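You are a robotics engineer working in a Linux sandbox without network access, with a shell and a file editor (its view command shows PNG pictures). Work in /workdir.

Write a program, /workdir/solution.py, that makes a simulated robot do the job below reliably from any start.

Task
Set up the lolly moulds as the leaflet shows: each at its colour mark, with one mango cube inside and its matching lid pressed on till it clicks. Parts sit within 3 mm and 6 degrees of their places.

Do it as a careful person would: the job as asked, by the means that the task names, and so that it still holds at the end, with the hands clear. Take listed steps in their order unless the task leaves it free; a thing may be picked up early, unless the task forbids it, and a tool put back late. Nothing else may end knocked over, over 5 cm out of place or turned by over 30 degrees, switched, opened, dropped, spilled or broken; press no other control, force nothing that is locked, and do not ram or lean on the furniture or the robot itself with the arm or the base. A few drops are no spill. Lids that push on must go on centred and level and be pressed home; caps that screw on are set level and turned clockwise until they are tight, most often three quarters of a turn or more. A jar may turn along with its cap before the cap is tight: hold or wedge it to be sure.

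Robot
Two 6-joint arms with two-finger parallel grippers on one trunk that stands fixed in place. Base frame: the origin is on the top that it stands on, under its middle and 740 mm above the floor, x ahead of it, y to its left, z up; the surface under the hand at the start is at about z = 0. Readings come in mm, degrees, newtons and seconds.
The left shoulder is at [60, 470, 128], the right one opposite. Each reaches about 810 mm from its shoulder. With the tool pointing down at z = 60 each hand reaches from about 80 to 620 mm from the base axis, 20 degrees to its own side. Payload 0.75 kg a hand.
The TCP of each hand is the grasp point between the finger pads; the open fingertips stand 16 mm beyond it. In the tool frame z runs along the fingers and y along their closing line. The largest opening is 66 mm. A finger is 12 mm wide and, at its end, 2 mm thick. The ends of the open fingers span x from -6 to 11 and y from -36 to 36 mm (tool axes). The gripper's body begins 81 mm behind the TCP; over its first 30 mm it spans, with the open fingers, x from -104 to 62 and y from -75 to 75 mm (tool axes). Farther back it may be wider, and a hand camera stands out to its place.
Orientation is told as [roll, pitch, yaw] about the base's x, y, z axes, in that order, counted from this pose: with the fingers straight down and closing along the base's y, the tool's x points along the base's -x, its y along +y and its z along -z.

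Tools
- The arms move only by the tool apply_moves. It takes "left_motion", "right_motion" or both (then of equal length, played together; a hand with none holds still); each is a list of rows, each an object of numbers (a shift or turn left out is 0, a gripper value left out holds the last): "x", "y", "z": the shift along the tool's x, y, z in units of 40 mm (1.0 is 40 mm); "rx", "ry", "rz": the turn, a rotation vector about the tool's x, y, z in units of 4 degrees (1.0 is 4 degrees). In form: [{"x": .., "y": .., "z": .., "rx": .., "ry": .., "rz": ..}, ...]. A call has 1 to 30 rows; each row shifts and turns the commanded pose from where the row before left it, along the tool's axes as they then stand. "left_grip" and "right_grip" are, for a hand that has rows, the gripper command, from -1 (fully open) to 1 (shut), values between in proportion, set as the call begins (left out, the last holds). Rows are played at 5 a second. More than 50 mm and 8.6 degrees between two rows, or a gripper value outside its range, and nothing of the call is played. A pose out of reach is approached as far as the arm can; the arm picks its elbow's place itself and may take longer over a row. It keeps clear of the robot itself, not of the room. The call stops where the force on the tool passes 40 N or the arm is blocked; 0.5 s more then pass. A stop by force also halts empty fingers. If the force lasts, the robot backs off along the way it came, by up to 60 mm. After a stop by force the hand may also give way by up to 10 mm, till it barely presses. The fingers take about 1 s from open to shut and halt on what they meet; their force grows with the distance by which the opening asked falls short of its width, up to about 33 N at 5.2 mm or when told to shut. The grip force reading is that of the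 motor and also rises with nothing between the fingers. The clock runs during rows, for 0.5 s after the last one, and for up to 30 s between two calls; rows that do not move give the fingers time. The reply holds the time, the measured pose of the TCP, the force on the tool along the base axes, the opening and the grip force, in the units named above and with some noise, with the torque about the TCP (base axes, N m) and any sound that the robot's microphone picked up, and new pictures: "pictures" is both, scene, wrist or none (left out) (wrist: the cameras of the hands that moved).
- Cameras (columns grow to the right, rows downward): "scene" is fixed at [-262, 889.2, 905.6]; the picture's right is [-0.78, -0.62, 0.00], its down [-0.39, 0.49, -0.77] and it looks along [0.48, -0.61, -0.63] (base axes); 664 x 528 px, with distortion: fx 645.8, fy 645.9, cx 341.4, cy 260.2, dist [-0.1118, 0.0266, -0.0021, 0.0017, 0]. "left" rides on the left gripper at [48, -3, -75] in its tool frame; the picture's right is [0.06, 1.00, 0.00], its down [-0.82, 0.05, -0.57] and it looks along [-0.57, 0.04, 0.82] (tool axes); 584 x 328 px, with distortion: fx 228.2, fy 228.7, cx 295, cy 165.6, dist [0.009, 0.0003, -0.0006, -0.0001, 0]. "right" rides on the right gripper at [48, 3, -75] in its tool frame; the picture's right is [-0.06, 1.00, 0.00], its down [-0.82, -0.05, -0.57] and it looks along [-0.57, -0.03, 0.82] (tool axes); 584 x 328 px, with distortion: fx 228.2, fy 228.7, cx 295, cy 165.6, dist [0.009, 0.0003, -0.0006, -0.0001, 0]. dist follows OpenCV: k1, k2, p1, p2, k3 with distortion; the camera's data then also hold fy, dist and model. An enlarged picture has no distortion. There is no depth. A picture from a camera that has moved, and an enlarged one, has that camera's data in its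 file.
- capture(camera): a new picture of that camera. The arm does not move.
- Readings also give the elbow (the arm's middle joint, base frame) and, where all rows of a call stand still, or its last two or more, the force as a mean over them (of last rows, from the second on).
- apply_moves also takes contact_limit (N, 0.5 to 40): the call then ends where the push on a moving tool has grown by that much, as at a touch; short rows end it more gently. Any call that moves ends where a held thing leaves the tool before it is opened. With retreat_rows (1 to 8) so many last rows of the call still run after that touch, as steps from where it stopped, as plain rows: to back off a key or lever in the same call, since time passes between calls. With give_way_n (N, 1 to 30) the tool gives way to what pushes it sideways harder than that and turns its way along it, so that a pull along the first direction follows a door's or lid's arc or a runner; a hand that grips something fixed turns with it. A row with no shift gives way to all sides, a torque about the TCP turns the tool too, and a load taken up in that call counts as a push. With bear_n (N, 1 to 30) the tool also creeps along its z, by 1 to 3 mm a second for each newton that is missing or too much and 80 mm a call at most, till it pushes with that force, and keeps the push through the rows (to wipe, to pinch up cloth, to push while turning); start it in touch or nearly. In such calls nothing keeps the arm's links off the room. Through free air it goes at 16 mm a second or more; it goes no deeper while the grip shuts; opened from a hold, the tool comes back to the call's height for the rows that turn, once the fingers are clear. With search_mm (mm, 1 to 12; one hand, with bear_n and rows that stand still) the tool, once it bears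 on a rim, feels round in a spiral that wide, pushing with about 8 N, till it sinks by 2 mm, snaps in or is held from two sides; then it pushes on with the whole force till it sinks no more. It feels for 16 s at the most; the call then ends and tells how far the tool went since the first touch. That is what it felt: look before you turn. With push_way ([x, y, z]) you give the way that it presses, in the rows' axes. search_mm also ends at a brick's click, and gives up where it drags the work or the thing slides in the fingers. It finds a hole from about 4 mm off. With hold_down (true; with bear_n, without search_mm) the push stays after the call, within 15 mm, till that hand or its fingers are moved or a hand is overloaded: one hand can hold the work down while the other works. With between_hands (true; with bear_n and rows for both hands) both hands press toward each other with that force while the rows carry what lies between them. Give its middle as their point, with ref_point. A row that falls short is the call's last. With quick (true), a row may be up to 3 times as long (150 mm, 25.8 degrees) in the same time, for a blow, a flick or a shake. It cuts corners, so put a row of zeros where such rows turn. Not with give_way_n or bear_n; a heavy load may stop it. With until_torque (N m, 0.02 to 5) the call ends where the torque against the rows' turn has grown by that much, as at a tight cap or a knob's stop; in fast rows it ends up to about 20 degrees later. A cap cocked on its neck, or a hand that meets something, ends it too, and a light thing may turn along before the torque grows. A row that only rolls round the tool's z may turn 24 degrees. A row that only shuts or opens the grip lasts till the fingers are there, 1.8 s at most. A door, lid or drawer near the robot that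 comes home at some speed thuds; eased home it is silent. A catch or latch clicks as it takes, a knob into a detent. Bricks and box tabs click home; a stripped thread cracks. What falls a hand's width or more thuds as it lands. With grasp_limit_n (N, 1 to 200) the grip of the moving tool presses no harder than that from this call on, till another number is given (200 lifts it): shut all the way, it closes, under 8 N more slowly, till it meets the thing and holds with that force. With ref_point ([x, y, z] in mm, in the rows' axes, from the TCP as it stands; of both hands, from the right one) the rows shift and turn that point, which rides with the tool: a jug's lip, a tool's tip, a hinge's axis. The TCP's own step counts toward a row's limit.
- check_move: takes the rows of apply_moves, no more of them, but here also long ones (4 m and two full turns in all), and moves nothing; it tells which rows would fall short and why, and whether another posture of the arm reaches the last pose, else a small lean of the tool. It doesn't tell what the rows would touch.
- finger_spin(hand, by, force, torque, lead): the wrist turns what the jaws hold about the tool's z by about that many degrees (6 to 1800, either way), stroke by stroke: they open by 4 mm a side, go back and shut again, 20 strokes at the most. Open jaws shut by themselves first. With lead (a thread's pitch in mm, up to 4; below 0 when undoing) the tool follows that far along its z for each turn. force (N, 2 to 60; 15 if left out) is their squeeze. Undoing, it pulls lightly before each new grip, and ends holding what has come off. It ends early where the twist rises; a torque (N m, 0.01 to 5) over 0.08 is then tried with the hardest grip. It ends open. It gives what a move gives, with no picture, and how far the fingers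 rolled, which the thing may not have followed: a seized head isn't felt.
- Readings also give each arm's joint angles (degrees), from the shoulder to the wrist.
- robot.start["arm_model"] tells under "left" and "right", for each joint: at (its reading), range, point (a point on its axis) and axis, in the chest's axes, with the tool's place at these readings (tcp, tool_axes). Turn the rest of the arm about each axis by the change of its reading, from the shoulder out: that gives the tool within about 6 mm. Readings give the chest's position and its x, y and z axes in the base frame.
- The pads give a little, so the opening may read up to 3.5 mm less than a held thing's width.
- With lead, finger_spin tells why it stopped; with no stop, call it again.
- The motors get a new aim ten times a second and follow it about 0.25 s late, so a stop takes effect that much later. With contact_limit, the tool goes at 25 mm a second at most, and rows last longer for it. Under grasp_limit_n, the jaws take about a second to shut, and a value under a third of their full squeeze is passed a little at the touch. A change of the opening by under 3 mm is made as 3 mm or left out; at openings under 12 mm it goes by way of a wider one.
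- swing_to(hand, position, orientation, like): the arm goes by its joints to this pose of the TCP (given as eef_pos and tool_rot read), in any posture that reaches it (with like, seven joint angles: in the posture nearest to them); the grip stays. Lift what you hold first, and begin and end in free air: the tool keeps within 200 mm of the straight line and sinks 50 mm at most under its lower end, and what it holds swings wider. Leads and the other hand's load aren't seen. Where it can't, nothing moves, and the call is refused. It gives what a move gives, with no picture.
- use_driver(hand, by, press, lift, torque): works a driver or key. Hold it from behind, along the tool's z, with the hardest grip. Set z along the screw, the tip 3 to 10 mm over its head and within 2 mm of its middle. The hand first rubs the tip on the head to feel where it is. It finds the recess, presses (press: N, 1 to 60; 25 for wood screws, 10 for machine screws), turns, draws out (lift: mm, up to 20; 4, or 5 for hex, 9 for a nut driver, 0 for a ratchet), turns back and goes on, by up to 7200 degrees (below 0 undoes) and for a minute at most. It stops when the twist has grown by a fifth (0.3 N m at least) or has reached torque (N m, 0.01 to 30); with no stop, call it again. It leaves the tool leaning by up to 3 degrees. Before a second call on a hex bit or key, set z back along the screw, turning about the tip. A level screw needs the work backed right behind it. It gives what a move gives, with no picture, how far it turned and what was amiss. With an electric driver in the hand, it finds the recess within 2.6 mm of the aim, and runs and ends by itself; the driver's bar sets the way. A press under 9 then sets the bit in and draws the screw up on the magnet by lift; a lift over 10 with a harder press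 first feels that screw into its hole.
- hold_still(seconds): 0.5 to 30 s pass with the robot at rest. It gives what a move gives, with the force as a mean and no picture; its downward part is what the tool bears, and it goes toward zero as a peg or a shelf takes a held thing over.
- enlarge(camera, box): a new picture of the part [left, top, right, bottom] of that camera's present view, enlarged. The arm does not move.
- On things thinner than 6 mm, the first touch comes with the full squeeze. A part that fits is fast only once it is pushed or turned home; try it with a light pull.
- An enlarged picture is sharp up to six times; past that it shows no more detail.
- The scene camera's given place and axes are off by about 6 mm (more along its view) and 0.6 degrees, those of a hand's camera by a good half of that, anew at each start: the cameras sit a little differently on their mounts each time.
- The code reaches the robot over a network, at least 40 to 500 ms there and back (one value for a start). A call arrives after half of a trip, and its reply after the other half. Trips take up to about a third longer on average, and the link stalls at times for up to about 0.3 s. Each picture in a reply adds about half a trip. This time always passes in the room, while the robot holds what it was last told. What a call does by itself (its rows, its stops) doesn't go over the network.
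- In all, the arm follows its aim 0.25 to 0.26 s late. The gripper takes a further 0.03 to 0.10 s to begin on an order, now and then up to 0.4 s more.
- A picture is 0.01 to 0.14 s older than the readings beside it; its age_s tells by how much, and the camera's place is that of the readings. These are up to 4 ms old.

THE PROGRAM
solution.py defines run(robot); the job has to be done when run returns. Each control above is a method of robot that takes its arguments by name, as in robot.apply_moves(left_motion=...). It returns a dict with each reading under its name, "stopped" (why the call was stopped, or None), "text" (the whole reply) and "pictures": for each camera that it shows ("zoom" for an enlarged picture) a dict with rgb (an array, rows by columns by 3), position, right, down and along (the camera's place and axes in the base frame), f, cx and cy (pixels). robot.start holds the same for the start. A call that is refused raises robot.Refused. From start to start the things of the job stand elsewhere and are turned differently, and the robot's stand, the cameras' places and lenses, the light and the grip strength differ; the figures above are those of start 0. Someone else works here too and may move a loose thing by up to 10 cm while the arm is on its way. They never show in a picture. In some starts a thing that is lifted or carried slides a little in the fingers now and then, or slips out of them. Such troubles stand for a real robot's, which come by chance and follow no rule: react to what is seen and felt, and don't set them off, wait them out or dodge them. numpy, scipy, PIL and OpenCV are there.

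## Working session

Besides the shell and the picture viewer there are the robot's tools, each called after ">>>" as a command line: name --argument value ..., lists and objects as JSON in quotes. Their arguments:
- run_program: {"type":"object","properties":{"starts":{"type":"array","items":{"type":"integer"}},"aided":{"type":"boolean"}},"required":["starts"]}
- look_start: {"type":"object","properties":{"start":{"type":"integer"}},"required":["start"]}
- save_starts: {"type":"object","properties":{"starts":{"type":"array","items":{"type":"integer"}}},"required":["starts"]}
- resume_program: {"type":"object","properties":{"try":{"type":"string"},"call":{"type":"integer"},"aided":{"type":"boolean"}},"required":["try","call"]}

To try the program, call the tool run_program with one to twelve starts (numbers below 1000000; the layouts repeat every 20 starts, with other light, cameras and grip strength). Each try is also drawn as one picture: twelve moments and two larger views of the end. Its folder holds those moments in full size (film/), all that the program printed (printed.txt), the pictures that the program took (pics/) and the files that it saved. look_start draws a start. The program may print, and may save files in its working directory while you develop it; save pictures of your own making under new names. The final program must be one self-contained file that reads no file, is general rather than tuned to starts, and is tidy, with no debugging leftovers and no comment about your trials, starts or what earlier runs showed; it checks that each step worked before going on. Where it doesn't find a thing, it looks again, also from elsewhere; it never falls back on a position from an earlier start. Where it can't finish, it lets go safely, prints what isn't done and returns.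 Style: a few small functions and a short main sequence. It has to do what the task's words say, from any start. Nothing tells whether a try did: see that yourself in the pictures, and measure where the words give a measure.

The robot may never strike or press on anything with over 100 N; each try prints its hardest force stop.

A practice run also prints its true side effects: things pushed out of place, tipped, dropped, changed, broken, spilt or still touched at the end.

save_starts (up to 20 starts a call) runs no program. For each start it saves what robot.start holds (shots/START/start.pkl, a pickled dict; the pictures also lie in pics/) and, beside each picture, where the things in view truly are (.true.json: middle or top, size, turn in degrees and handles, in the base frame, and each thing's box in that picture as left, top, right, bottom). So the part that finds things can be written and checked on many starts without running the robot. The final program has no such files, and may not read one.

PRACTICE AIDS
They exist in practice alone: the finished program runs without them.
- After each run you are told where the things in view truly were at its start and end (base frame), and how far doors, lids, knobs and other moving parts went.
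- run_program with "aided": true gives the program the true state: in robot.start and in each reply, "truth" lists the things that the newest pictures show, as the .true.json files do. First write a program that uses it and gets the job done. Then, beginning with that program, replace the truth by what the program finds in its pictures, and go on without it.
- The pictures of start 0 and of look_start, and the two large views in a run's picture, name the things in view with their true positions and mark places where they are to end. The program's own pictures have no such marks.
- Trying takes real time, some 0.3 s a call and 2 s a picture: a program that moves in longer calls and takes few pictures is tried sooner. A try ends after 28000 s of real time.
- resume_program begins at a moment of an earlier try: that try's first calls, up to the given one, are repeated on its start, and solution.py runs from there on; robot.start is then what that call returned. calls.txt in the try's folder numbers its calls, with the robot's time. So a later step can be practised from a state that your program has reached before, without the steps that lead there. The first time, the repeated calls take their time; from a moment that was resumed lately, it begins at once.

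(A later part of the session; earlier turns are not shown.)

```bash
cd /workdir && ls && wc -l src/* && cat build.sh && cat dev/sum.sh && cat dev/lg.sh
```

```text
__pycache__
build.sh
dev
old
pics
runs
shots
solution.py
src
start0
   84 src/a_geom.py
   71 src/b_things.py
  182 src/c_view.py
  156 src/d_arm.py
   88 src/e_scene.py
   74 src/f_plan.py
  291 src/g_steps.py
  946 total
#!/bin/bash
cd /workdir; cat src/[a-z]_*.py > solution.py
if [ "$1" != final ]; then cat dev/wrap.py $1 >> solution.py; fi
python3 -m py_compile solution.py && wc -l solution.py
#!/bin/bash
for r in /workdir/runs/$1*; do echo "== $(basename $r) $(head -3 $r/printed.txt | tr '\n' ' ')"; grep -E "STOP|held LOST|approach.*None|search.*False|press.*False|put.*False|take.*False|held False|stand False|Trace|thud|check.*False|aim.*None|best_take.*None" $r/log.txt | sed -E 's/<[^>]*>//g; s/  +/ /g' | cut -c1-${3:-130} | head -${2:-10}; done
#!/bin/bash
# lg.sh run from to
awk -F'[][]' -v a=$2 -v b=$3 '$2>=a && $2<=b' /workdir/runs/$1/log.txt | sed -E 's/(left|right) joints allow[^]]*\]//; s/  +/ /g; s/grasp_limit_n/lim/' | cut -c1-${4:-190}
```

```bash
cd /workdir && cat src/a_geom.py src/b_things.py src/c_view.py
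```

```text
"""Sets up the lolly moulds in the leaflet's order: moulds, then mango cubes, then lids.

Each arm first calibrates itself on the stand. All things are then located by fitting their outlines in the
hand cameras' pictures, and each is looked at before it is taken, while it is held and after it is put down.
Lengths are in mm and angles in degrees; a pose is a 4 x 4 matrix.
"""
from collections import Counter, namedtuple
from itertools import product

import cv2
import numpy as np
from numpy.linalg import inv, norm
from scipy.optimize import least_squares
from scipy.spatial.transform import Rotation

COLOURS = ("green", "orange", "purple")
Hole = namedtuple("Hole", "x y colour yaw")
HOLES = [Hole(x, y, colour, 0) for x, colour in zip((-70, 0, 70), COLOURS) for y in (-35, 35)]


# ---------------------------------------------------------------- geometry

def shift(x=0.0, y=0.0, z=0.0):
    pose = np.eye(4)
    pose[:3, 3] = x, y, z
    return pose


def turn(axis, angle):
    i, j = {"x": (1, 2), "y": (2, 0), "z": (0, 1)}[axis]
    pose, c, s = np.eye(4), np.cos(np.radians(angle)), np.sin(np.radians(angle))
    pose[i, i], pose[i, j], pose[j, i], pose[j, j] = c, -s, s, c
    return pose


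def frame(rotation, position):
    pose = shift(*position)
    pose[:3, :3] = rotation
    return pose


def screw(step):
    """The pose given by a shift and a rotation vector."""
    return frame(Rotation.from_rotvec(step[3:], degrees=True).as_matrix(), step[:3])


def unscrew(pose):
    return np.r_[pose[:3, 3], Rotation.from_matrix(pose[:3, :3]).as_rotvec(degrees=True)]


def placed(pose, points):
    return np.asarray(points, float) @ pose[:3, :3].T + pose[:3, 3]


def heading(vector):
    return np.degrees(np.arctan2(vector[1], vector[0]))


def lean(pose):
    """The angle between the pose's z axis and the vertical."""
    return np.degrees(np.arccos(np.clip(pose[2, 2], -1, 1)))


def apart(a, b):
    return norm((a - b)[:3, 3])


def near(a, b, distance, angle):
    miss = unscrew(inv(a) @ b)
    return norm(miss[:3]) < distance and norm(miss[3:]) < angle


def pointing(azimuth, tilt):
    """A tool that points down, its camera looking toward the azimuth, then tilted that way."""
    return turn("z", azimuth) @ turn("y", 180 - tilt)


def ring(radius, z, x=0, y=0):
    angles = np.radians(np.arange(0, 360, 9))
    return np.c_[x + radius * np.cos(angles), y + radius * np.sin(angles), np.full(len(angles), z)]


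def box(xs, ys, zs):
    return np.array(list(product(xs, ys, zs)), float)


# ---------------------------------------------------------------- the things

# How each kind may rest, the turn after which it looks the same, its width in the grip and its height in the stand.
RESTS = {"stand": [shift()], "mould": [shift(z=3.5)], "cube": [shift(z=16)], "lid": [shift(z=49.5)]}
SYMMETRY = {"stand": 360, "mould": 15, "cube": 90, "lid": 180}
WIDTH = {"mould": 44, "cube": 18, "lid": 12}
SEAT = {"mould": 7, "cube": 20, "lid": 83}
LAID = shift(z=85)  # a lid that lies on a mould and is not pressed home


class Thing:
    """A part of the set. Its origin is its foot; a lid's is under its flange and a cube's in its middle."""

    def __init__(self, kind, colour, rest, pose=None):
        self.kind, self.colour, self.rest, self.pose = kind, colour, rest, pose
        self.hole = self.seen = None

    def middle(self):
        return placed(self.pose, (0, 0, {"stand": 26, "mould": 41, "cube": 0, "lid": 10}[self.kind]))

    def levelled(self):
        return shift(*self.pose[:2, 3]) @ turn("z", heading((self.pose @ inv(self.rest))[:, 0])) @ self.rest

    def parts(self, eye):
        """Convex pieces with their look, in the order in which they cover each other for this eye."""
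        c = self.colour
        if self.kind == "stand":
            plate = box(range(-112, 113, 28), range(-70, 71, 35), [52])
            parts = [(np.r_[plate, plate - (0, 0, 52)], None), (plate, "white")]
            for x, y, mark, _ in HOLES:
                parts += [(ring(21.4, 52, x, y), "dark"), (box((x - 16, x + 16), np.sign(y) * np.r_[60, 68], [52]), mark)]
            return parts
        if self.kind == "mould":
            foot = ring(20.4, 45) if self.hole else ring(18.5, 0)
            parts = [(np.r_[foot, ring(21.6, 76)], c), (np.r_[ring(23.6, 76), ring(23.6, 82)], c)]
            return parts + [(ring(19.7, 82), "dark")] * bool(eye[2] > 92)
        if self.kind == "lid":
            profile = [(8.8, 9.5), (12.2, 36), (11, 44), (5.5, 47.5)]
            handle = np.concatenate([box((-x, x), (-5.6, 5.6), [z]) for x, z in profile])
            parts = [(np.r_[ring(27, 0), ring(27, 9.5)], c), (handle, c)]
            return parts if eye[2] > 0 else parts[::-1]
        return [] if self.hole else [(box((-8.2, 8.2), (-8.2, 8.2), (-8, 8)), c)]

    def distance(self, points):
        """Roughly how far the points are from the thing."""
        x, y, z = np.abs((points - self.middle()) @ self.pose[:3, :3]).T
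        if self.kind == "stand":
            return np.max([x - 112, y - 70, z - 26], 0)
        if self.kind == "mould":
            return np.maximum(np.hypot(x, y) - 24, z - 41)
        if self.kind == "lid":
            return np.minimum(np.maximum(np.hypot(x, y) - 27, z - 2), np.max([x - 13, y - 6, z - 38], 0))
        return np.max([x, y, z], 0) - 11


def finger(width, side, margin):
    """The corners of one finger in the tool frame."""
    sections = [(-1, 9, 2, 16 + margin), (-24, 26, 22, -42), (-20, 20, 22, -70)]
    return np.concatenate([box((a - margin, b + margin), side * (width / 2 + np.r_[-margin, thick + margin]), [z])
                           for a, b, thick, z in sections])


def hand(width):
    """Points on the fingers, their rail and the cameras, in the tool frame."""
    fingers = np.r_[finger(width, -1, 0), finger(width, 1, 0)].reshape(2, 3, 4, 3)
    edges = np.linspace(fingers[:, 0], fingers[:, 1], 7).reshape(-1, 3)
    rail = box((-20, 20), range(-75, 76, 15), [-81])
    cameras = [box([x], (-22, 0, 22), [z]) for x, z in ((40, -80), (60, -70), (72, -90), (-50, -88), (-78, -90), (-104, -92), (-120, -116))]
    return np.concatenate([edges, rail, *cameras])


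# ---------------------------------------------------------------- seeing

# Mixes of red, green and blue in which a piece is brighter than its surroundings.
CHANNELS = {"green": (-0.75, 1, -0.5), "purple": (0.3, -1.3, 1), "orange": (1, -1, -0.5), "mango": (0.6, 0.1, -1),
            "white": (0, 0, 1), "dark": (-0.33, -0.33, -0.33), "shade": (0.6, 0.6, 0.6)}
# How far a fit may shift and turn a thing, along and about three axes.
ANY_POSE = (20, 20, 20, 5, 5, 5)
ON_SURFACE = (20, 20, 1.0, 0.15, 0.15, 20)


def camera_pose(picture):
    axes = Rotation.from_matrix(np.c_[picture["right"], picture["down"], picture["along"]])
    return frame(axes.as_matrix(), picture["position"])


class View:
    """One picture of a hand camera."""

    def __init__(self, picture, camera, tool, width):
        self.camera, self.eye, self.size = camera, camera[:3, 3], np.array(picture["rgb"].shape[1::-1])
        self.lens = np.array([[picture["f"], 0, picture["cx"]], [0, picture["fy"], picture["cy"]], [0, 0, 1]])
        maps = cv2.initUndistortRectifyMap(self.lens, np.array(picture["dist"], float), None, self.lens, self.size, cv2.CV_32FC1)
        straight = cv2.remap(picture["rgb"].astype(np.float32), *maps, cv2.INTER_CUBIC, borderMode=cv2.BORDER_REPLICATE)
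        self.image = cv2.GaussianBlur(straight, (0, 0), 0.7).clip(0)
        self.fingers = np.zeros(self.image.shape[:2], np.uint8)
        for side in (-1, 1):
            corners = self.pixels(placed(tool, finger(width, side, 1.5)))
            cv2.fillConvexPoly(self.fingers, cv2.convexHull(corners.round().astype(np.int32)), 1)
        r, g, b = np.moveaxis(self.image / (self.image.max(2, keepdims=True) + 8), 2, 0)
        tints = {"green": (g - np.maximum(r, b) - 0.06) / 0.12, "purple": (np.minimum(r, b) - g - 0.03) / 0.1,
                 "orange": np.minimum(r - g - 0.3, r - b - 0.42) / 0.12,
                 "mango": np.minimum(r - b - 0.5, 0.52 - r + g) / 0.1 * (r > g)}
        self.tint = {name: np.clip(tint, 0, 1) for name, tint in tints.items()}

    def pixels(self, points):
        local = (points - self.eye) @ self.camera[:3, :3]
        return local[..., :2] / np.maximum(local[..., 2:], 5) * self.lens.diagonal()[:2] + self.lens[:2, 2]

    def sample(self, image, pixels):
        pixels = pixels.astype(np.float32)
        return cv2.remap(image, pixels[..., 0], pixels[..., 1], cv2.INTER_LINEAR)

    def overlapping(self, thing, others):
        """Those of the others that may touch the thing in the picture."""
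        rays = np.array([t.middle() - self.eye for t in (thing, *others)])
        ranges = norm(rays, axis=1)
        cones = np.arcsin(np.minimum([{"stand": 150, "cube": 25}.get(t.kind, 55) for t in (thing, *others)] / ranges, 1))
        angles = np.arccos(np.clip(rays @ rays[0] / ranges / ranges[0], -1, 1))
        return [t for t, touches in zip(others, (angles < cones + cones[0])[1:]) if touches and t is not thing]

    def draw(self, things):
        """A picture of piece numbers, and for each number its thing, its look and its outline's corners."""
        numbers, pieces = np.zeros(self.fingers.shape, np.int32), [(None, None, None)]
        for thing in sorted(things, key=lambda t: (t.kind != "stand", -norm(t.middle() - self.eye))):
            for corners, look in thing.parts(placed(inv(thing.pose), self.eye)):
                corners = placed(thing.pose, corners)
                corners = corners[(corners - self.eye) @ self.camera[:3, 2] > 15]
                if len(corners) > 2:
                    pixels = self.pixels(corners).astype(np.float32)
                    hull = cv2.convexHull(pixels, returnPoints=False)[:, 0]
                    cv2.fillConvexPoly(numbers, (pixels[hull] * 16).round().astype(np.int32), len(pieces), shift=4)
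                    pieces.append((thing, look, corners[np.r_[hull, hull[0]]]))
        numbers[self.fingers > 0] = len(pieces)
        return numbers, pieces + [(None, None, None)]

    def outline(self, group, others):
        """Points on the visible edges of the group, with their outward normals and the channels that show them."""
        numbers, pieces = self.draw([*group, *(t for t in self.overlapping(group[0], others) if t not in group)])
        found = [(np.zeros((0, 3)), np.zeros((0, 2)), np.zeros(0, "U6"))]
        for number, (thing, look, corners) in enumerate(pieces):
            if thing not in group or look is None:
                continue
            sides = np.diff(self.pixels(corners), axis=0)
            lengths = np.r_[0, np.cumsum(norm(sides, axis=1))]
            spots = np.arange(1, lengths[-1], 2.5)
            nearness = 1 / ((corners - self.eye) @ self.camera[:3, 2])
            points = np.stack([np.interp(spots, lengths, c * nearness) / np.interp(spots, lengths, nearness) for c in corners.T], -1)
            normals = sides[np.searchsorted(lengths, spots) - 1, ::-1] * (1, -1)
            normals /= norm(normals, axis=1, keepdims=True)
            pixels = self.pixels(points)
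            inside = ((pixels > 4) & (pixels < self.size - 5)).all(1)
            if thing.kind == "stand" and look not in COLOURS:
                # The plate's edges are sharp only where they hide its sides.
                downward = ((self.pixels(points - (0, 0, 4)) - pixels) * normals).sum(1)
                inside &= downward * (1 if look == "white" else -1) < 0.7
            points, normals, pixels = points[inside], normals[inside], pixels[inside]
            inner, outer = (numbers[tuple((pixels + d * normals).round().astype(int).T[::-1])] for d in (-1.5, 2.5))
            alike = np.array([piece[1] == look for piece in pieces])[outer]
            own = np.array([piece[0] is thing and thing.kind == "lid" for piece in pieces])[outer]
            keep = (inner == number) & (outer < number) & (own | ~alike)
            found.append((points[keep], normals[keep], np.where(alike, "shade", look)[keep]))
        return map(np.concatenate, zip(*found))

    def edges(self, pixels, normals, looks, reach):
        """How far along each normal the picture has an edge, and how clear it is (0 to 1)."""
        steps = np.arange(-reach - 1, reach + 1.1, 0.5)
        mixes = np.array([CHANNELS[look] for look in looks])
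        values = (self.sample(self.image, pixels[:, None] + steps[:, None] * normals[:, None]) * mixes[:, None]).sum(2)
        drop, steps, rows = values[:, :-2] - values[:, 2:], steps[1:-1], np.arange(len(pixels))
        drop[looks == "shade"] = np.abs(drop[looks == "shade"])
        peak = (drop[:, 1:-1] >= drop[:, :-2]) & (drop[:, 1:-1] >= drop[:, 2:])
        best = np.argmax(drop[:, 1:-1] * peak * np.exp(-0.5 * (steps[1:-1] / reach) ** 2), 1)
        a, b, c = (drop[rows, best + i] for i in range(3))
        offsets = steps[best + 1] + 0.25 * np.clip((a - c) / np.minimum(a - 2 * b + c, -1e-3), -1, 1)
        return offsets, np.clip((b - 1.5) / 6, 0, 1) * peak[rows, best]

    def fit(self, group, others, freedom, reaches, axes=np.eye(4)):
        """Moves the group as one body onto its edges in the picture, seeking them within each reach in turn.

        Returns the share of its outline that lies on edges and the information matrix of its pose.
        """
        lead, axes = group[0], np.kron(np.eye(2), axes[:3, :3])
        prior, moved = axes @ np.diag(np.array(freedom, float) ** -2) @ axes.T, np.zeros(6)
        for reach in reaches:
            points, normals, looks = self.outline(group, others)
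            if len(points) < 15:
                return 0.0, prior
            pixels, pivot = self.pixels(points), shift(*lead.middle())
            slack = np.maximum(1, (1.5 if lead.kind == "cube" else 0.6) * self.lens[0, 0] / ((points - self.eye) @ self.camera[:3, 2]))
            reach = max(reach, 2 * np.median(slack))
            offsets, clear = self.edges(pixels, normals, looks, reach)
            slope = np.stack([((self.pixels(points + 0.1 * e) - pixels) * normals).sum(1) * 10 for e in np.eye(3)], 1)
            slope, step = np.c_[slope, np.radians(np.cross(points - pivot[:3, 3], slope))], np.zeros(6)
            for scale in reach / np.arange(2, 14, 2):
                weighted = slope.T * clear / (1 + ((offsets - slope @ step) / np.maximum(scale, 0.4 * slack)) ** 2) / slack ** 2
                information = weighted @ slope + prior
                step = np.linalg.solve(information, weighted @ offsets - prior @ moved)
            moved += step
            for thing in group:
                thing.pose = pivot @ screw(step) @ inv(pivot) @ thing.pose
        on_edge = (np.abs(offsets - slope @ step) < slack) & (clear > 0.25)
        return on_edge.mean(), information

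    def filled(self, thing, others):
        """The share of the thing's coloured pieces that shows their colour, and how much of them is in view."""
        numbers, pieces = self.draw([thing, *self.overlapping(thing, others)])
        own = [(n, look, corners) for n, (owner, look, corners) in enumerate(pieces) if owner is thing and look in self.tint]
        if not own:
            return 0.0, 0.0
        tints = np.concatenate([self.tint[look][numbers == n] for n, look, _ in own])
        whole = cv2.contourArea(cv2.convexHull(self.pixels(np.concatenate([c for _, _, c in own])).astype(np.float32)))
        inside = sum((numbers == n).sum() for n, piece in enumerate(pieces) if piece[0] is thing)
        return tints.sum() / max(len(tints), 1), inside / max(whole, 1)

    def contents(self, mould):
        """A measure that a cube in the mould raises: it makes a pattern on the bottom and tints the glossy wall."""
        wall, bottom = (self.sample(self.image, self.pixels(placed(mould.pose, rings))) + 1 for rings in
                        ([ring(17, z) for z in (20, 27, 34, 41)], [ring(radius, 21) for radius in (4, 6, 8, 10)]))
        wall, bottom = np.median(wall, (0, 1)), bottom.sum(2)
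        pattern = norm(np.fft.rfft(bottom / bottom.mean())[:, 2:6], axis=1).mean() / 20
        return pattern - 2 * norm(wall / wall.sum() - (0.6, 0.37, 0.03))

    def guesses(self, thing, others, count):
        """The poses at which the thing, resting as it does, would best cover free pixels of its colours."""
        numbers, pieces = self.draw(others)
        free = np.array([owner is None or owner.kind == "stand" for owner, _, _ in pieces[:-1]] + [False])[numbers]
        pieces = [(p[::max(1, len(p) // 11)], look) for p, look in thing.parts((0, 0, 0)) if look in self.tint]
        maps = {look: cv2.GaussianBlur(self.tint[look] * free, (0, 0), 1.5) for _, look in pieces}
        steps = np.arange(-400, 401, 5.0)
        spots = box(self.eye[0] + steps, self.eye[1] + steps, [0])
        pixels = self.pixels(spots + (0, 0, {"cube": 17, "lid": 55}.get(thing.kind, 45)))
        likely = ((pixels > 0) & (pixels < self.size)).all(1) & (norm(spots - self.eye, axis=1) < 560)
        if thing.kind != "stand":
            likely &= self.sample(maps[thing.colour], pixels[None])[0] > 0.15
        spots = spots[likely]
        if len(spots) == 0:
            return []
        yaws = {"stand": range(0, 360, 5), "mould": [0]}.get(thing.kind, range(0, SYMMETRY[thing.kind], 30))
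        rests = [turn("z", yaw) @ thing.rest for yaw in yaws]
        scores = np.zeros((len(rests), len(spots)))
        for (i, rest), (corners, look) in product(enumerate(rests), pieces):
            for scale, weight in ((0.7, 1.0), (2.0, -0.5)):
                points = placed(rest, corners.mean(0) + scale * (corners - corners.mean(0)))
                scores[i] += weight * self.sample(maps[look], self.pixels(spots[:, None] + points)).mean(1) / len(pieces)
        poses = []
        while len(poses) < count and scores.max() > 0.2:
            i, k = np.unravel_index(scores.argmax(), scores.shape)
            poses.append(shift(*spots[k]) @ rests[i])
            scores[:, norm(spots - spots[k], axis=1) < 18] = 0
        return poses
```

```bash
cd /workdir && cat src/d_arm.py src/e_scene.py src/f_plan.py
```

```text
# ---------------------------------------------------------------- the arms

class Arm:
    """One arm. Its poses are true ones: the readings, corrected by the calibrated errors."""

    # Expected errors: six joint offsets, the sag of three joints, the camera's shift and turn on its mount.
    SPREAD = np.r_[[2.0] * 6, [0.3] * 3, [3.5] * 3, [0.35] * 3]
    # How far friction lets each joint trail its command, and the torque (N m) that bends it by one degree.
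    PLAY = np.array([0.1, 0.55, 0.3, 0, 0, 0])
    STIFFNESS = np.array([1.5, 5.3, 4.5, 1.3, 1.6, 1.0])

    def __init__(self, robot, name):
        self.robot, self.name = robot, name
        model = robot.start["arm_model"][name]
        joints = np.array([model["point"][i] for i in (1, 3, 5)] + [model["tcp"]])
        self.shoulder = joints[0] + robot.start["chest position"]
        self.links = norm(np.diff(joints, axis=0), axis=1)
        self.errors, self.ways = np.zeros(len(self.SPREAD)), np.zeros(6)
        self.held, self.in_hand, self.clicked = None, None, False
        self.note(robot.start)
        self.mount = inv(self.reading) @ camera_pose(robot.start["pictures"][name])

    def note(self, reply):
        """Takes in a reply: where the hand is, whether it still holds its thing and whether that has clicked."""
        self.reply, self.clicked = reply, self.clicked or "snap" in reply["text"]
        rotation = Rotation.from_euler("xyz", self.read("tool_rot"), degrees=True).as_matrix()
        self.reading = frame(rotation, self.read("eef_pos")) @ pointing(0, 0)
        if self.held and self.read("width") < WIDTH[self.held.kind] - 6:
            self.held = None
        elif self.held:
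            self.held.pose = self.pose() @ self.in_hand

    def read(self, key):
        return self.reply[f"{self.name}_{key}"]

    def forward(self, q):
        pose = shift(*self.shoulder) @ turn("z", q[0]) @ turn("y", q[1]) @ shift(z=self.links[0]) @ turn("y", q[2])
        return pose @ shift(z=self.links[1]) @ turn("z", q[3]) @ turn("y", q[4]) @ turn("z", q[5]) @ shift(z=self.links[2])

    def wrist(self, pose):
        return pose[:3, 3] - self.links[2] * pose[:3, 2] - self.shoulder

    def joints(self, pose):
        wrist, (upper, fore, _) = self.wrist(pose), self.links
        bend = np.arccos(np.clip((wrist @ wrist - upper ** 2 - fore ** 2) / (2 * upper * fore), -1, 1))
        slope = heading((wrist[2], norm(wrist[:2]))) - heading((upper + fore * np.cos(bend), fore * np.sin(bend)))
        m = (turn("z", heading(wrist)) @ turn("y", slope + np.degrees(bend))).T @ pose
        return np.array([heading(wrist), slope, np.degrees(bend), heading(m[:, 2]), lean(m), heading((-m[2, 0], m[2, 1]))])

    def bent(self, pose, change):
        q = self.joints(pose)
        return self.forward(q + change) @ inv(self.forward(q)) @ pose

    def corrected(self, pose, errors):
        upper, fore, last = np.sin(np.radians(np.cumsum(self.joints(pose)[[1, 2, 4]])))
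        sag = np.array([0, errors[6] * (upper + 0.6 * fore), errors[7] * fore, 0, errors[8] * last, 0])
        return self.bent(pose, errors[:6] + sag)

    def pose(self):
        return self.corrected(self.reading, self.errors)

    def camera(self, reading, errors):
        return self.corrected(reading, errors) @ self.mount @ screw(errors[9:])

    def look(self):
        """A picture, taken once the arm has come to rest."""
        self.note(self.robot.hold_still(seconds=0.5))
        picture = self.robot.capture(camera=self.name)["pictures"][self.name]
        self.reading = camera_pose(picture) @ inv(self.mount)
        return View(picture, self.camera(self.reading, self.errors), self.pose(), self.read("width"))

    def play(self, rows, grip=None, **options):
        if grip is not None:
            options[f"{self.name}_grip"] = float(np.clip(1 - grip / 33, -1, 1))
        self.note(self.robot.apply_moves(**{f"{self.name}_motion": rows}, **options))
        return not self.reply["stopped"]

    def move(self, *poses, step=30, **options):
        """Goes straight from pose to pose, taking up the play of each joint that turns back; false if it was stopped."""
        now, last, ways, rows = self.reading, self.pose(), self.ways, []
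        for pose in poses:
            change, last = self.joints(pose) - self.joints(last), pose
            self.ways = np.where(np.abs(change) > 0.1, np.sign(change), self.ways)
            goal = self.corrected(pose, -self.errors)
            goal = self.bent(goal @ inv(self.corrected(goal, self.errors)) @ pose, (self.ways - ways) * self.PLAY)
            way, spin = goal[:3, 3] - now[:3, 3], unscrew(inv(now) @ goal)[3:]
            count = int(max(norm(way) / step, norm(spin) / 7)) + 1
            for _ in range(count):
                row = np.r_[way @ now[:3, :3], spin] / count
                rows.append(dict(zip(("x", "y", "z", "rx", "ry", "rz"), (row / ((40,) * 3 + (4,) * 3)).tolist())))
                now = now @ screw(row)
        return all(self.play(rows[i:i + 30], **options) for i in range(0, len(rows), 30))

    def creep(self, poses, step, **options):
        """Goes through the poses one by one, each move making up for the error of the last; false if it meets something."""
        return all(self.move(pose, step=step, **options) and apart(self.pose(), pose) < 9 for pose in poses)

    def advance(self, tool, distances, opening):
        return self.creep([tool @ shift(z=-distance) for distance in distances], 12, grip=opening)

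    def lower(self, tool, *heights):
        return self.creep([shift(z=height) @ tool for height in heights], 7)

    def centre(self, tool):
        """Swings the wrist, whose joints have the least play, until the held thing is straight over its goal."""
        for _ in range(3):
            pose = self.pose()
            point, pivot = (pose @ self.in_hand)[:3, 3], self.wrist(pose) + self.shoulder
            miss = ((tool @ self.in_hand)[:3, 3] - point)[:2]
            if norm(miss) < 0.8:
                break
            x, y = np.degrees(miss / (pivot - point)[2])
            self.move(shift(*pivot) @ turn("x", y) @ turn("y", -x) @ shift(*-pivot) @ pose)

    def push(self, tool, force):
        """Aims past the pose by as much as the joints bend when the held thing presses straight down with the force."""
        pose = shift(z=(self.pose() - tool)[2, 3]) @ tool
        levers = np.degrees([((self.bent(pose, joint) - pose) @ self.in_hand)[2, 3] for joint in np.eye(6)]) / 1000
        return self.move(self.bent(pose, (self.read("ft_force")[2] - force) * levers / self.STIFFNESS), step=5)

    def lift(self, height):
        return self.move(self.within_reach(shift(z=height) @ self.pose()), step=12)

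    def within_reach(self, pose, limit=596):
        """The pose, drawn in level toward the shoulder as far as the arm needs."""
        wrist = self.wrist(pose)
        excess = max(0, 1 - np.sqrt(max(limit ** 2 - wrist[2] ** 2, 0)) / norm(wrist[:2]))
        return shift(*(-excess * wrist[:2])) @ pose

    def raised(self, pose):
        """The pose, lifted until the hand and what it holds pass over everything on the table."""
        points = hand(self.read("width"))
        if self.held:
            points = np.r_[points, placed(self.in_hand, [(0, 0, -40 * (self.held.kind == "lid") - 10)])]
        return self.within_reach(shift(z=max(0, 145 - placed(pose, points)[:, 2].min())) @ pose)

    def route(self, goal):
        """Poses that lead over the things to the goal. The tool turns as the joints would, so none runs into its limit."""
        start = self.pose()
        if near(start, goal, 25, 20):
            return [goal]
        up, over = self.raised(start), self.raised(goal)
        a, b = self.joints(up), self.joints(over)
        count = int(max(apart(up, over) / 30, norm(b - a) / 8)) + 1
        return [up, *(self.raised(frame(self.forward(a + f * (b - a))[:3, :3], (up + f * (over - up))[:3, 3]))
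                      for f in np.arange(1, count + 1) / count), goal]

    def travel(self, goal, **options):
        """Goes to the goal, a second time if the joints' friction has stopped it, unless it has lost its thing."""
        held = self.held
        return any(self.move(*self.route(goal), **options) for _ in range(2) if self.held is held)

    def park(self):
        rest = shift(230, self.shoulder[1] * 1.1, 230) @ pointing(0, 0)
        return near(self.pose(), rest, 40, 20) or self.travel(rest)


# ---------------------------------------------------------------- what is on the table

# Each kind and colour of part, and how many there are of it.
PARTS = {("stand", "white"): 1, **{(kind, colour): 2 for kind in ("mould", "lid") for colour in COLOURS}, ("cube", "mango"): 6}


class Scene:
    """What is known of the things on the table."""

    def __init__(self):
        self.things = []
        self.empty = {}  # for each hole, what View.contents gives while its mould is empty
        self.first_spot = {"stand": (330, -40), "mould": (330, 300), "cube": (200, 300), "lid": (330, -330)}

    @property
    def stand(self):
        return next((t for t in self.things if t.kind == "stand"), None)

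    def missing(self):
        return [part for part, count in PARTS.items() if sum((t.kind, t.colour) == part for t in self.things) < count]

    def seat(self, hole, kind):
        return self.stand.pose @ shift(hole.x, hole.y, SEAT[kind]) @ turn("z", hole.yaw)

    def open_holes(self, kind):
        return [hole for hole in HOLES if not any(t.kind == kind and t.hole == hole for t in self.things)]

    def at(self, hole):
        return [t for t in self.things if norm((t.pose - self.seat(hole, "mould"))[:2, 3]) < 25]

    def suitable(self, kind, hole):
        """The loose things that may go to the hole. If one lies on it already, no other will do."""
        loose = [t for t in self.things if t.kind == kind and not t.hole]
        return [t for t in [t for t in self.at(hole) if t in loose] or loose if t.colour in (hole.colour, "mango")]

    def forget(self, thing):
        self.things.remove(thing)
        self.first_spot[thing.kind] = thing.middle()[:2]

    def locate(self, view, thing, guess=None):
        """Fits the thing to the picture, from its pose or the guess. If it isn't there, it stays and false is returned."""
        group = [thing] + [t for t in self.things if t.hole and thing is self.stand]
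        before, reset = [t.pose for t in group], (thing.levelled() if guess is None else guess) @ inv(thing.pose)
        for t in group:
            t.pose = reset @ t.pose
        view.fit(group, self.things, ON_SURFACE, (10, 8, 6, 4, 3))
        if thing.kind in ("lid", "cube"):
            trials = [Thing(thing.kind, thing.colour, thing.rest, shift(*thing.middle()) @ turn("z", yaw) @ shift(*-thing.middle()) @ thing.pose)
                      for yaw in range(0, SYMMETRY[thing.kind], 15)]
            others = [t for t in self.things if t is not thing]
            thing.pose = max(trials, key=lambda t: view.fit([t], others, (1, 1, 0.1, 0.1, 0.1, 8), (3, 0))[0]).pose
        score = view.fit(group, self.things, ON_SURFACE, (3, 0, 0))[0]
        if score > (0.5 if thing.kind == "stand" else 0.6) and (len(group) > 1 or view.filled(thing, self.things)[0] > 0.45):
            thing.seen = view
            return True
        for t, pose in zip(group, before):
            t.pose = pose
        return False

    def follow_stand(self, view):
        """Locates the stand with all that is in it, also if it has been moved."""
        stand = self.stand
        return self.locate(view, stand) or any(near(guess, stand.pose, 130, 60) and self.locate(view, stand, guess)
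                                               for guess in view.guesses(stand, [], 6))

    def discover(self, view):
        for kind, colour in self.missing():
            for rest in RESTS[kind]:
                for pose in view.guesses(Thing(kind, colour, rest), self.things, 8):
                    thing = Thing(kind, colour, rest, pose)
                    free = lambda: all(t.distance(thing.middle()[None])[0] > 5 for t in self.things)
                    if free() and self.locate(view, thing) and free() and (kind == "stand" or view.filled(thing, self.things)[1] > 0.5):
                        self.things.append(thing)

    def update(self, view):
        """Checks the loose things that the picture should show, and takes in those that it shows anew."""
        doubted = []
        for thing in [t for t in self.things if t.kind != "stand" and not t.hole]:
            colour, visible = view.filled(thing, self.things)
            if visible > 0.55 and (colour < 0.4 or norm(thing.middle() - view.eye) < 220) and not self.locate(view, thing):
                doubted.append(thing)
        for thing in doubted:
            self.forget(thing)
        self.discover(view)
        self.things += [t for t in doubted if view.filled(t, self.things)[0] > 0.4
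                        and all(norm(t.middle() - other.middle()) > 35 for other in self.things)]


# ---------------------------------------------------------------- choosing how to take and put a thing

TILTS = (0, 12, 24, 34, 42, 49, 56, -15, -30)
PAD = shift(x=-4, z=-8)  # from the middle of the finger pads to the TCP
BACK = shift(z=-70)  # from a grasp to where the hand looks before it
RISE = {"mould": 72, "cube": 25, "lid": 53}  # from a thing's place up to where it is aimed
# The tool's possible poses in the frame of the thing that it holds.
GRIPS = {kind: [shift(z=height) @ pointing(0, tilt) @ PAD for tilt in tilts]
         for kind, height, tilts in (("mould", 66, TILTS), ("cube", 4, (0, 20)), ("lid", 26, TILTS))}


def effort(arm, tool, via, opening, obstacles):
    """How awkward it is for the arm to work at this pose and at the one that it comes by."""
    reach = max(norm(arm.wrist(tool)), norm(arm.wrist(via)))
    if reach > 602:
        return np.inf
    q = np.abs([arm.joints(tool), arm.joints(via)])
    slack = min(((175, 84, 168, 175, 126, 175) - q).min(), q[:, 4].min() - 5)
    if slack < 3:
        return np.inf
    points = np.concatenate([placed(tool + f * (via - tool), hand(opening)) for f in (0, 0.25, 0.5)])
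    gap = min([t.distance(points).min() for t in obstacles if norm(t.middle() - tool[:3, 3]) < 330] + [points[:, 2].min() + 2])
    leaflet = (points[:, 0] - 0.55 * points[:, 2] - 480).max()
    cost = max(0, reach - 575) ** 2 / 25 + max(0, 15 - slack) ** 2 / 8 + max(0, 10 - gap) ** 2 + max(0, leaflet) / 2
    return cost + (180 - lean(tool)) / 4 + (q[0, 3] + q[0, 5]) / 40 if gap > 0 else np.inf


def easiest(arm, tools, via, opening, obstacles):
    """The cost and the pose of the best of these tool poses. The one that the hand is at is preferred."""
    now = arm.pose()
    costs = [effort(arm, tool, via(tool), opening, obstacles) - 6 * near(now, via(tool), 40, 7) for tool in tools]
    return min(costs), tools[int(np.argmin(costs))]


def best_put(scene, arm, thing, in_hand, hole):
    """The cost and the tool's pose with which the held thing is best put at the hole."""
    kind, seat = thing.kind, scene.seat(hole, thing.kind)
    if kind == "cube":
        tools = [shift(*seat[:2, 3], 91 + abs(tilt) / 12) @ pointing(azimuth, tilt) @ shift(*-in_hand[:3, 3])
                 for tilt in TILTS for azimuth in range(0, 360, 15)]
    else:
        tools = [seat @ turn("z", yaw) @ inv(in_hand) for yaw in range(0, 360, SYMMETRY[kind])]
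    apart_from = [thing, *scene.at(hole)]
    return easiest(arm, tools, lambda tool: shift(z=RISE[kind]) @ tool, WIDTH[kind] + 11, [t for t in scene.things if t not in apart_from])


def best_take(scene, arms, things, hole):
    """The least cost of bringing one of the things to the hole, and the plan: arm, thing, tool pose and grip."""
    best = np.inf, None
    for arm, grip in product(arms, GRIPS[things[0].kind] if things else []):
        takes = [(*easiest(arm, [thing.pose @ turn("z", yaw) @ grip for yaw in range(0, 360, SYMMETRY[thing.kind])],
                           lambda tool: tool @ BACK, WIDTH[thing.kind] + 18, [t for t in scene.things if t is not thing]), thing)
                 for thing in things]
        cost, tool, thing = min(takes, key=lambda take: take[0])
        if cost - 6 < best[0]:
            cost += best_put(scene, arm, thing, inv(grip), hole)[0]
            if cost < best[0]:
                best = cost, (arm, thing, tool, grip)
    return best


def next_place(scene, arms, hole):
    """Where a lid for the hole goes next: there or, if that is awkward, loosely onto a free mould to be taken anew."""
    lids, extra = scene.suitable("lid", hole), 25
    best = best_take(scene, arms, lids, hole)[0], hole
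    for free, yaw in product(scene.open_holes("lid"), range(5, 180, 15)):
        place = Hole(free.x, free.y, hole.colour, yaw)
        if best[0] > extra + 8 and not any(t.kind == "lid" for t in scene.at(place)):
            cost = extra + best_take(scene, arms, [Thing("lid", hole.colour, LAID, scene.seat(place, "lid"))], hole)[0]
            if cost < best[0]:
                best = min(best, (cost + best_take(scene, arms, lids, place)[0], place))
    return best[1]
```

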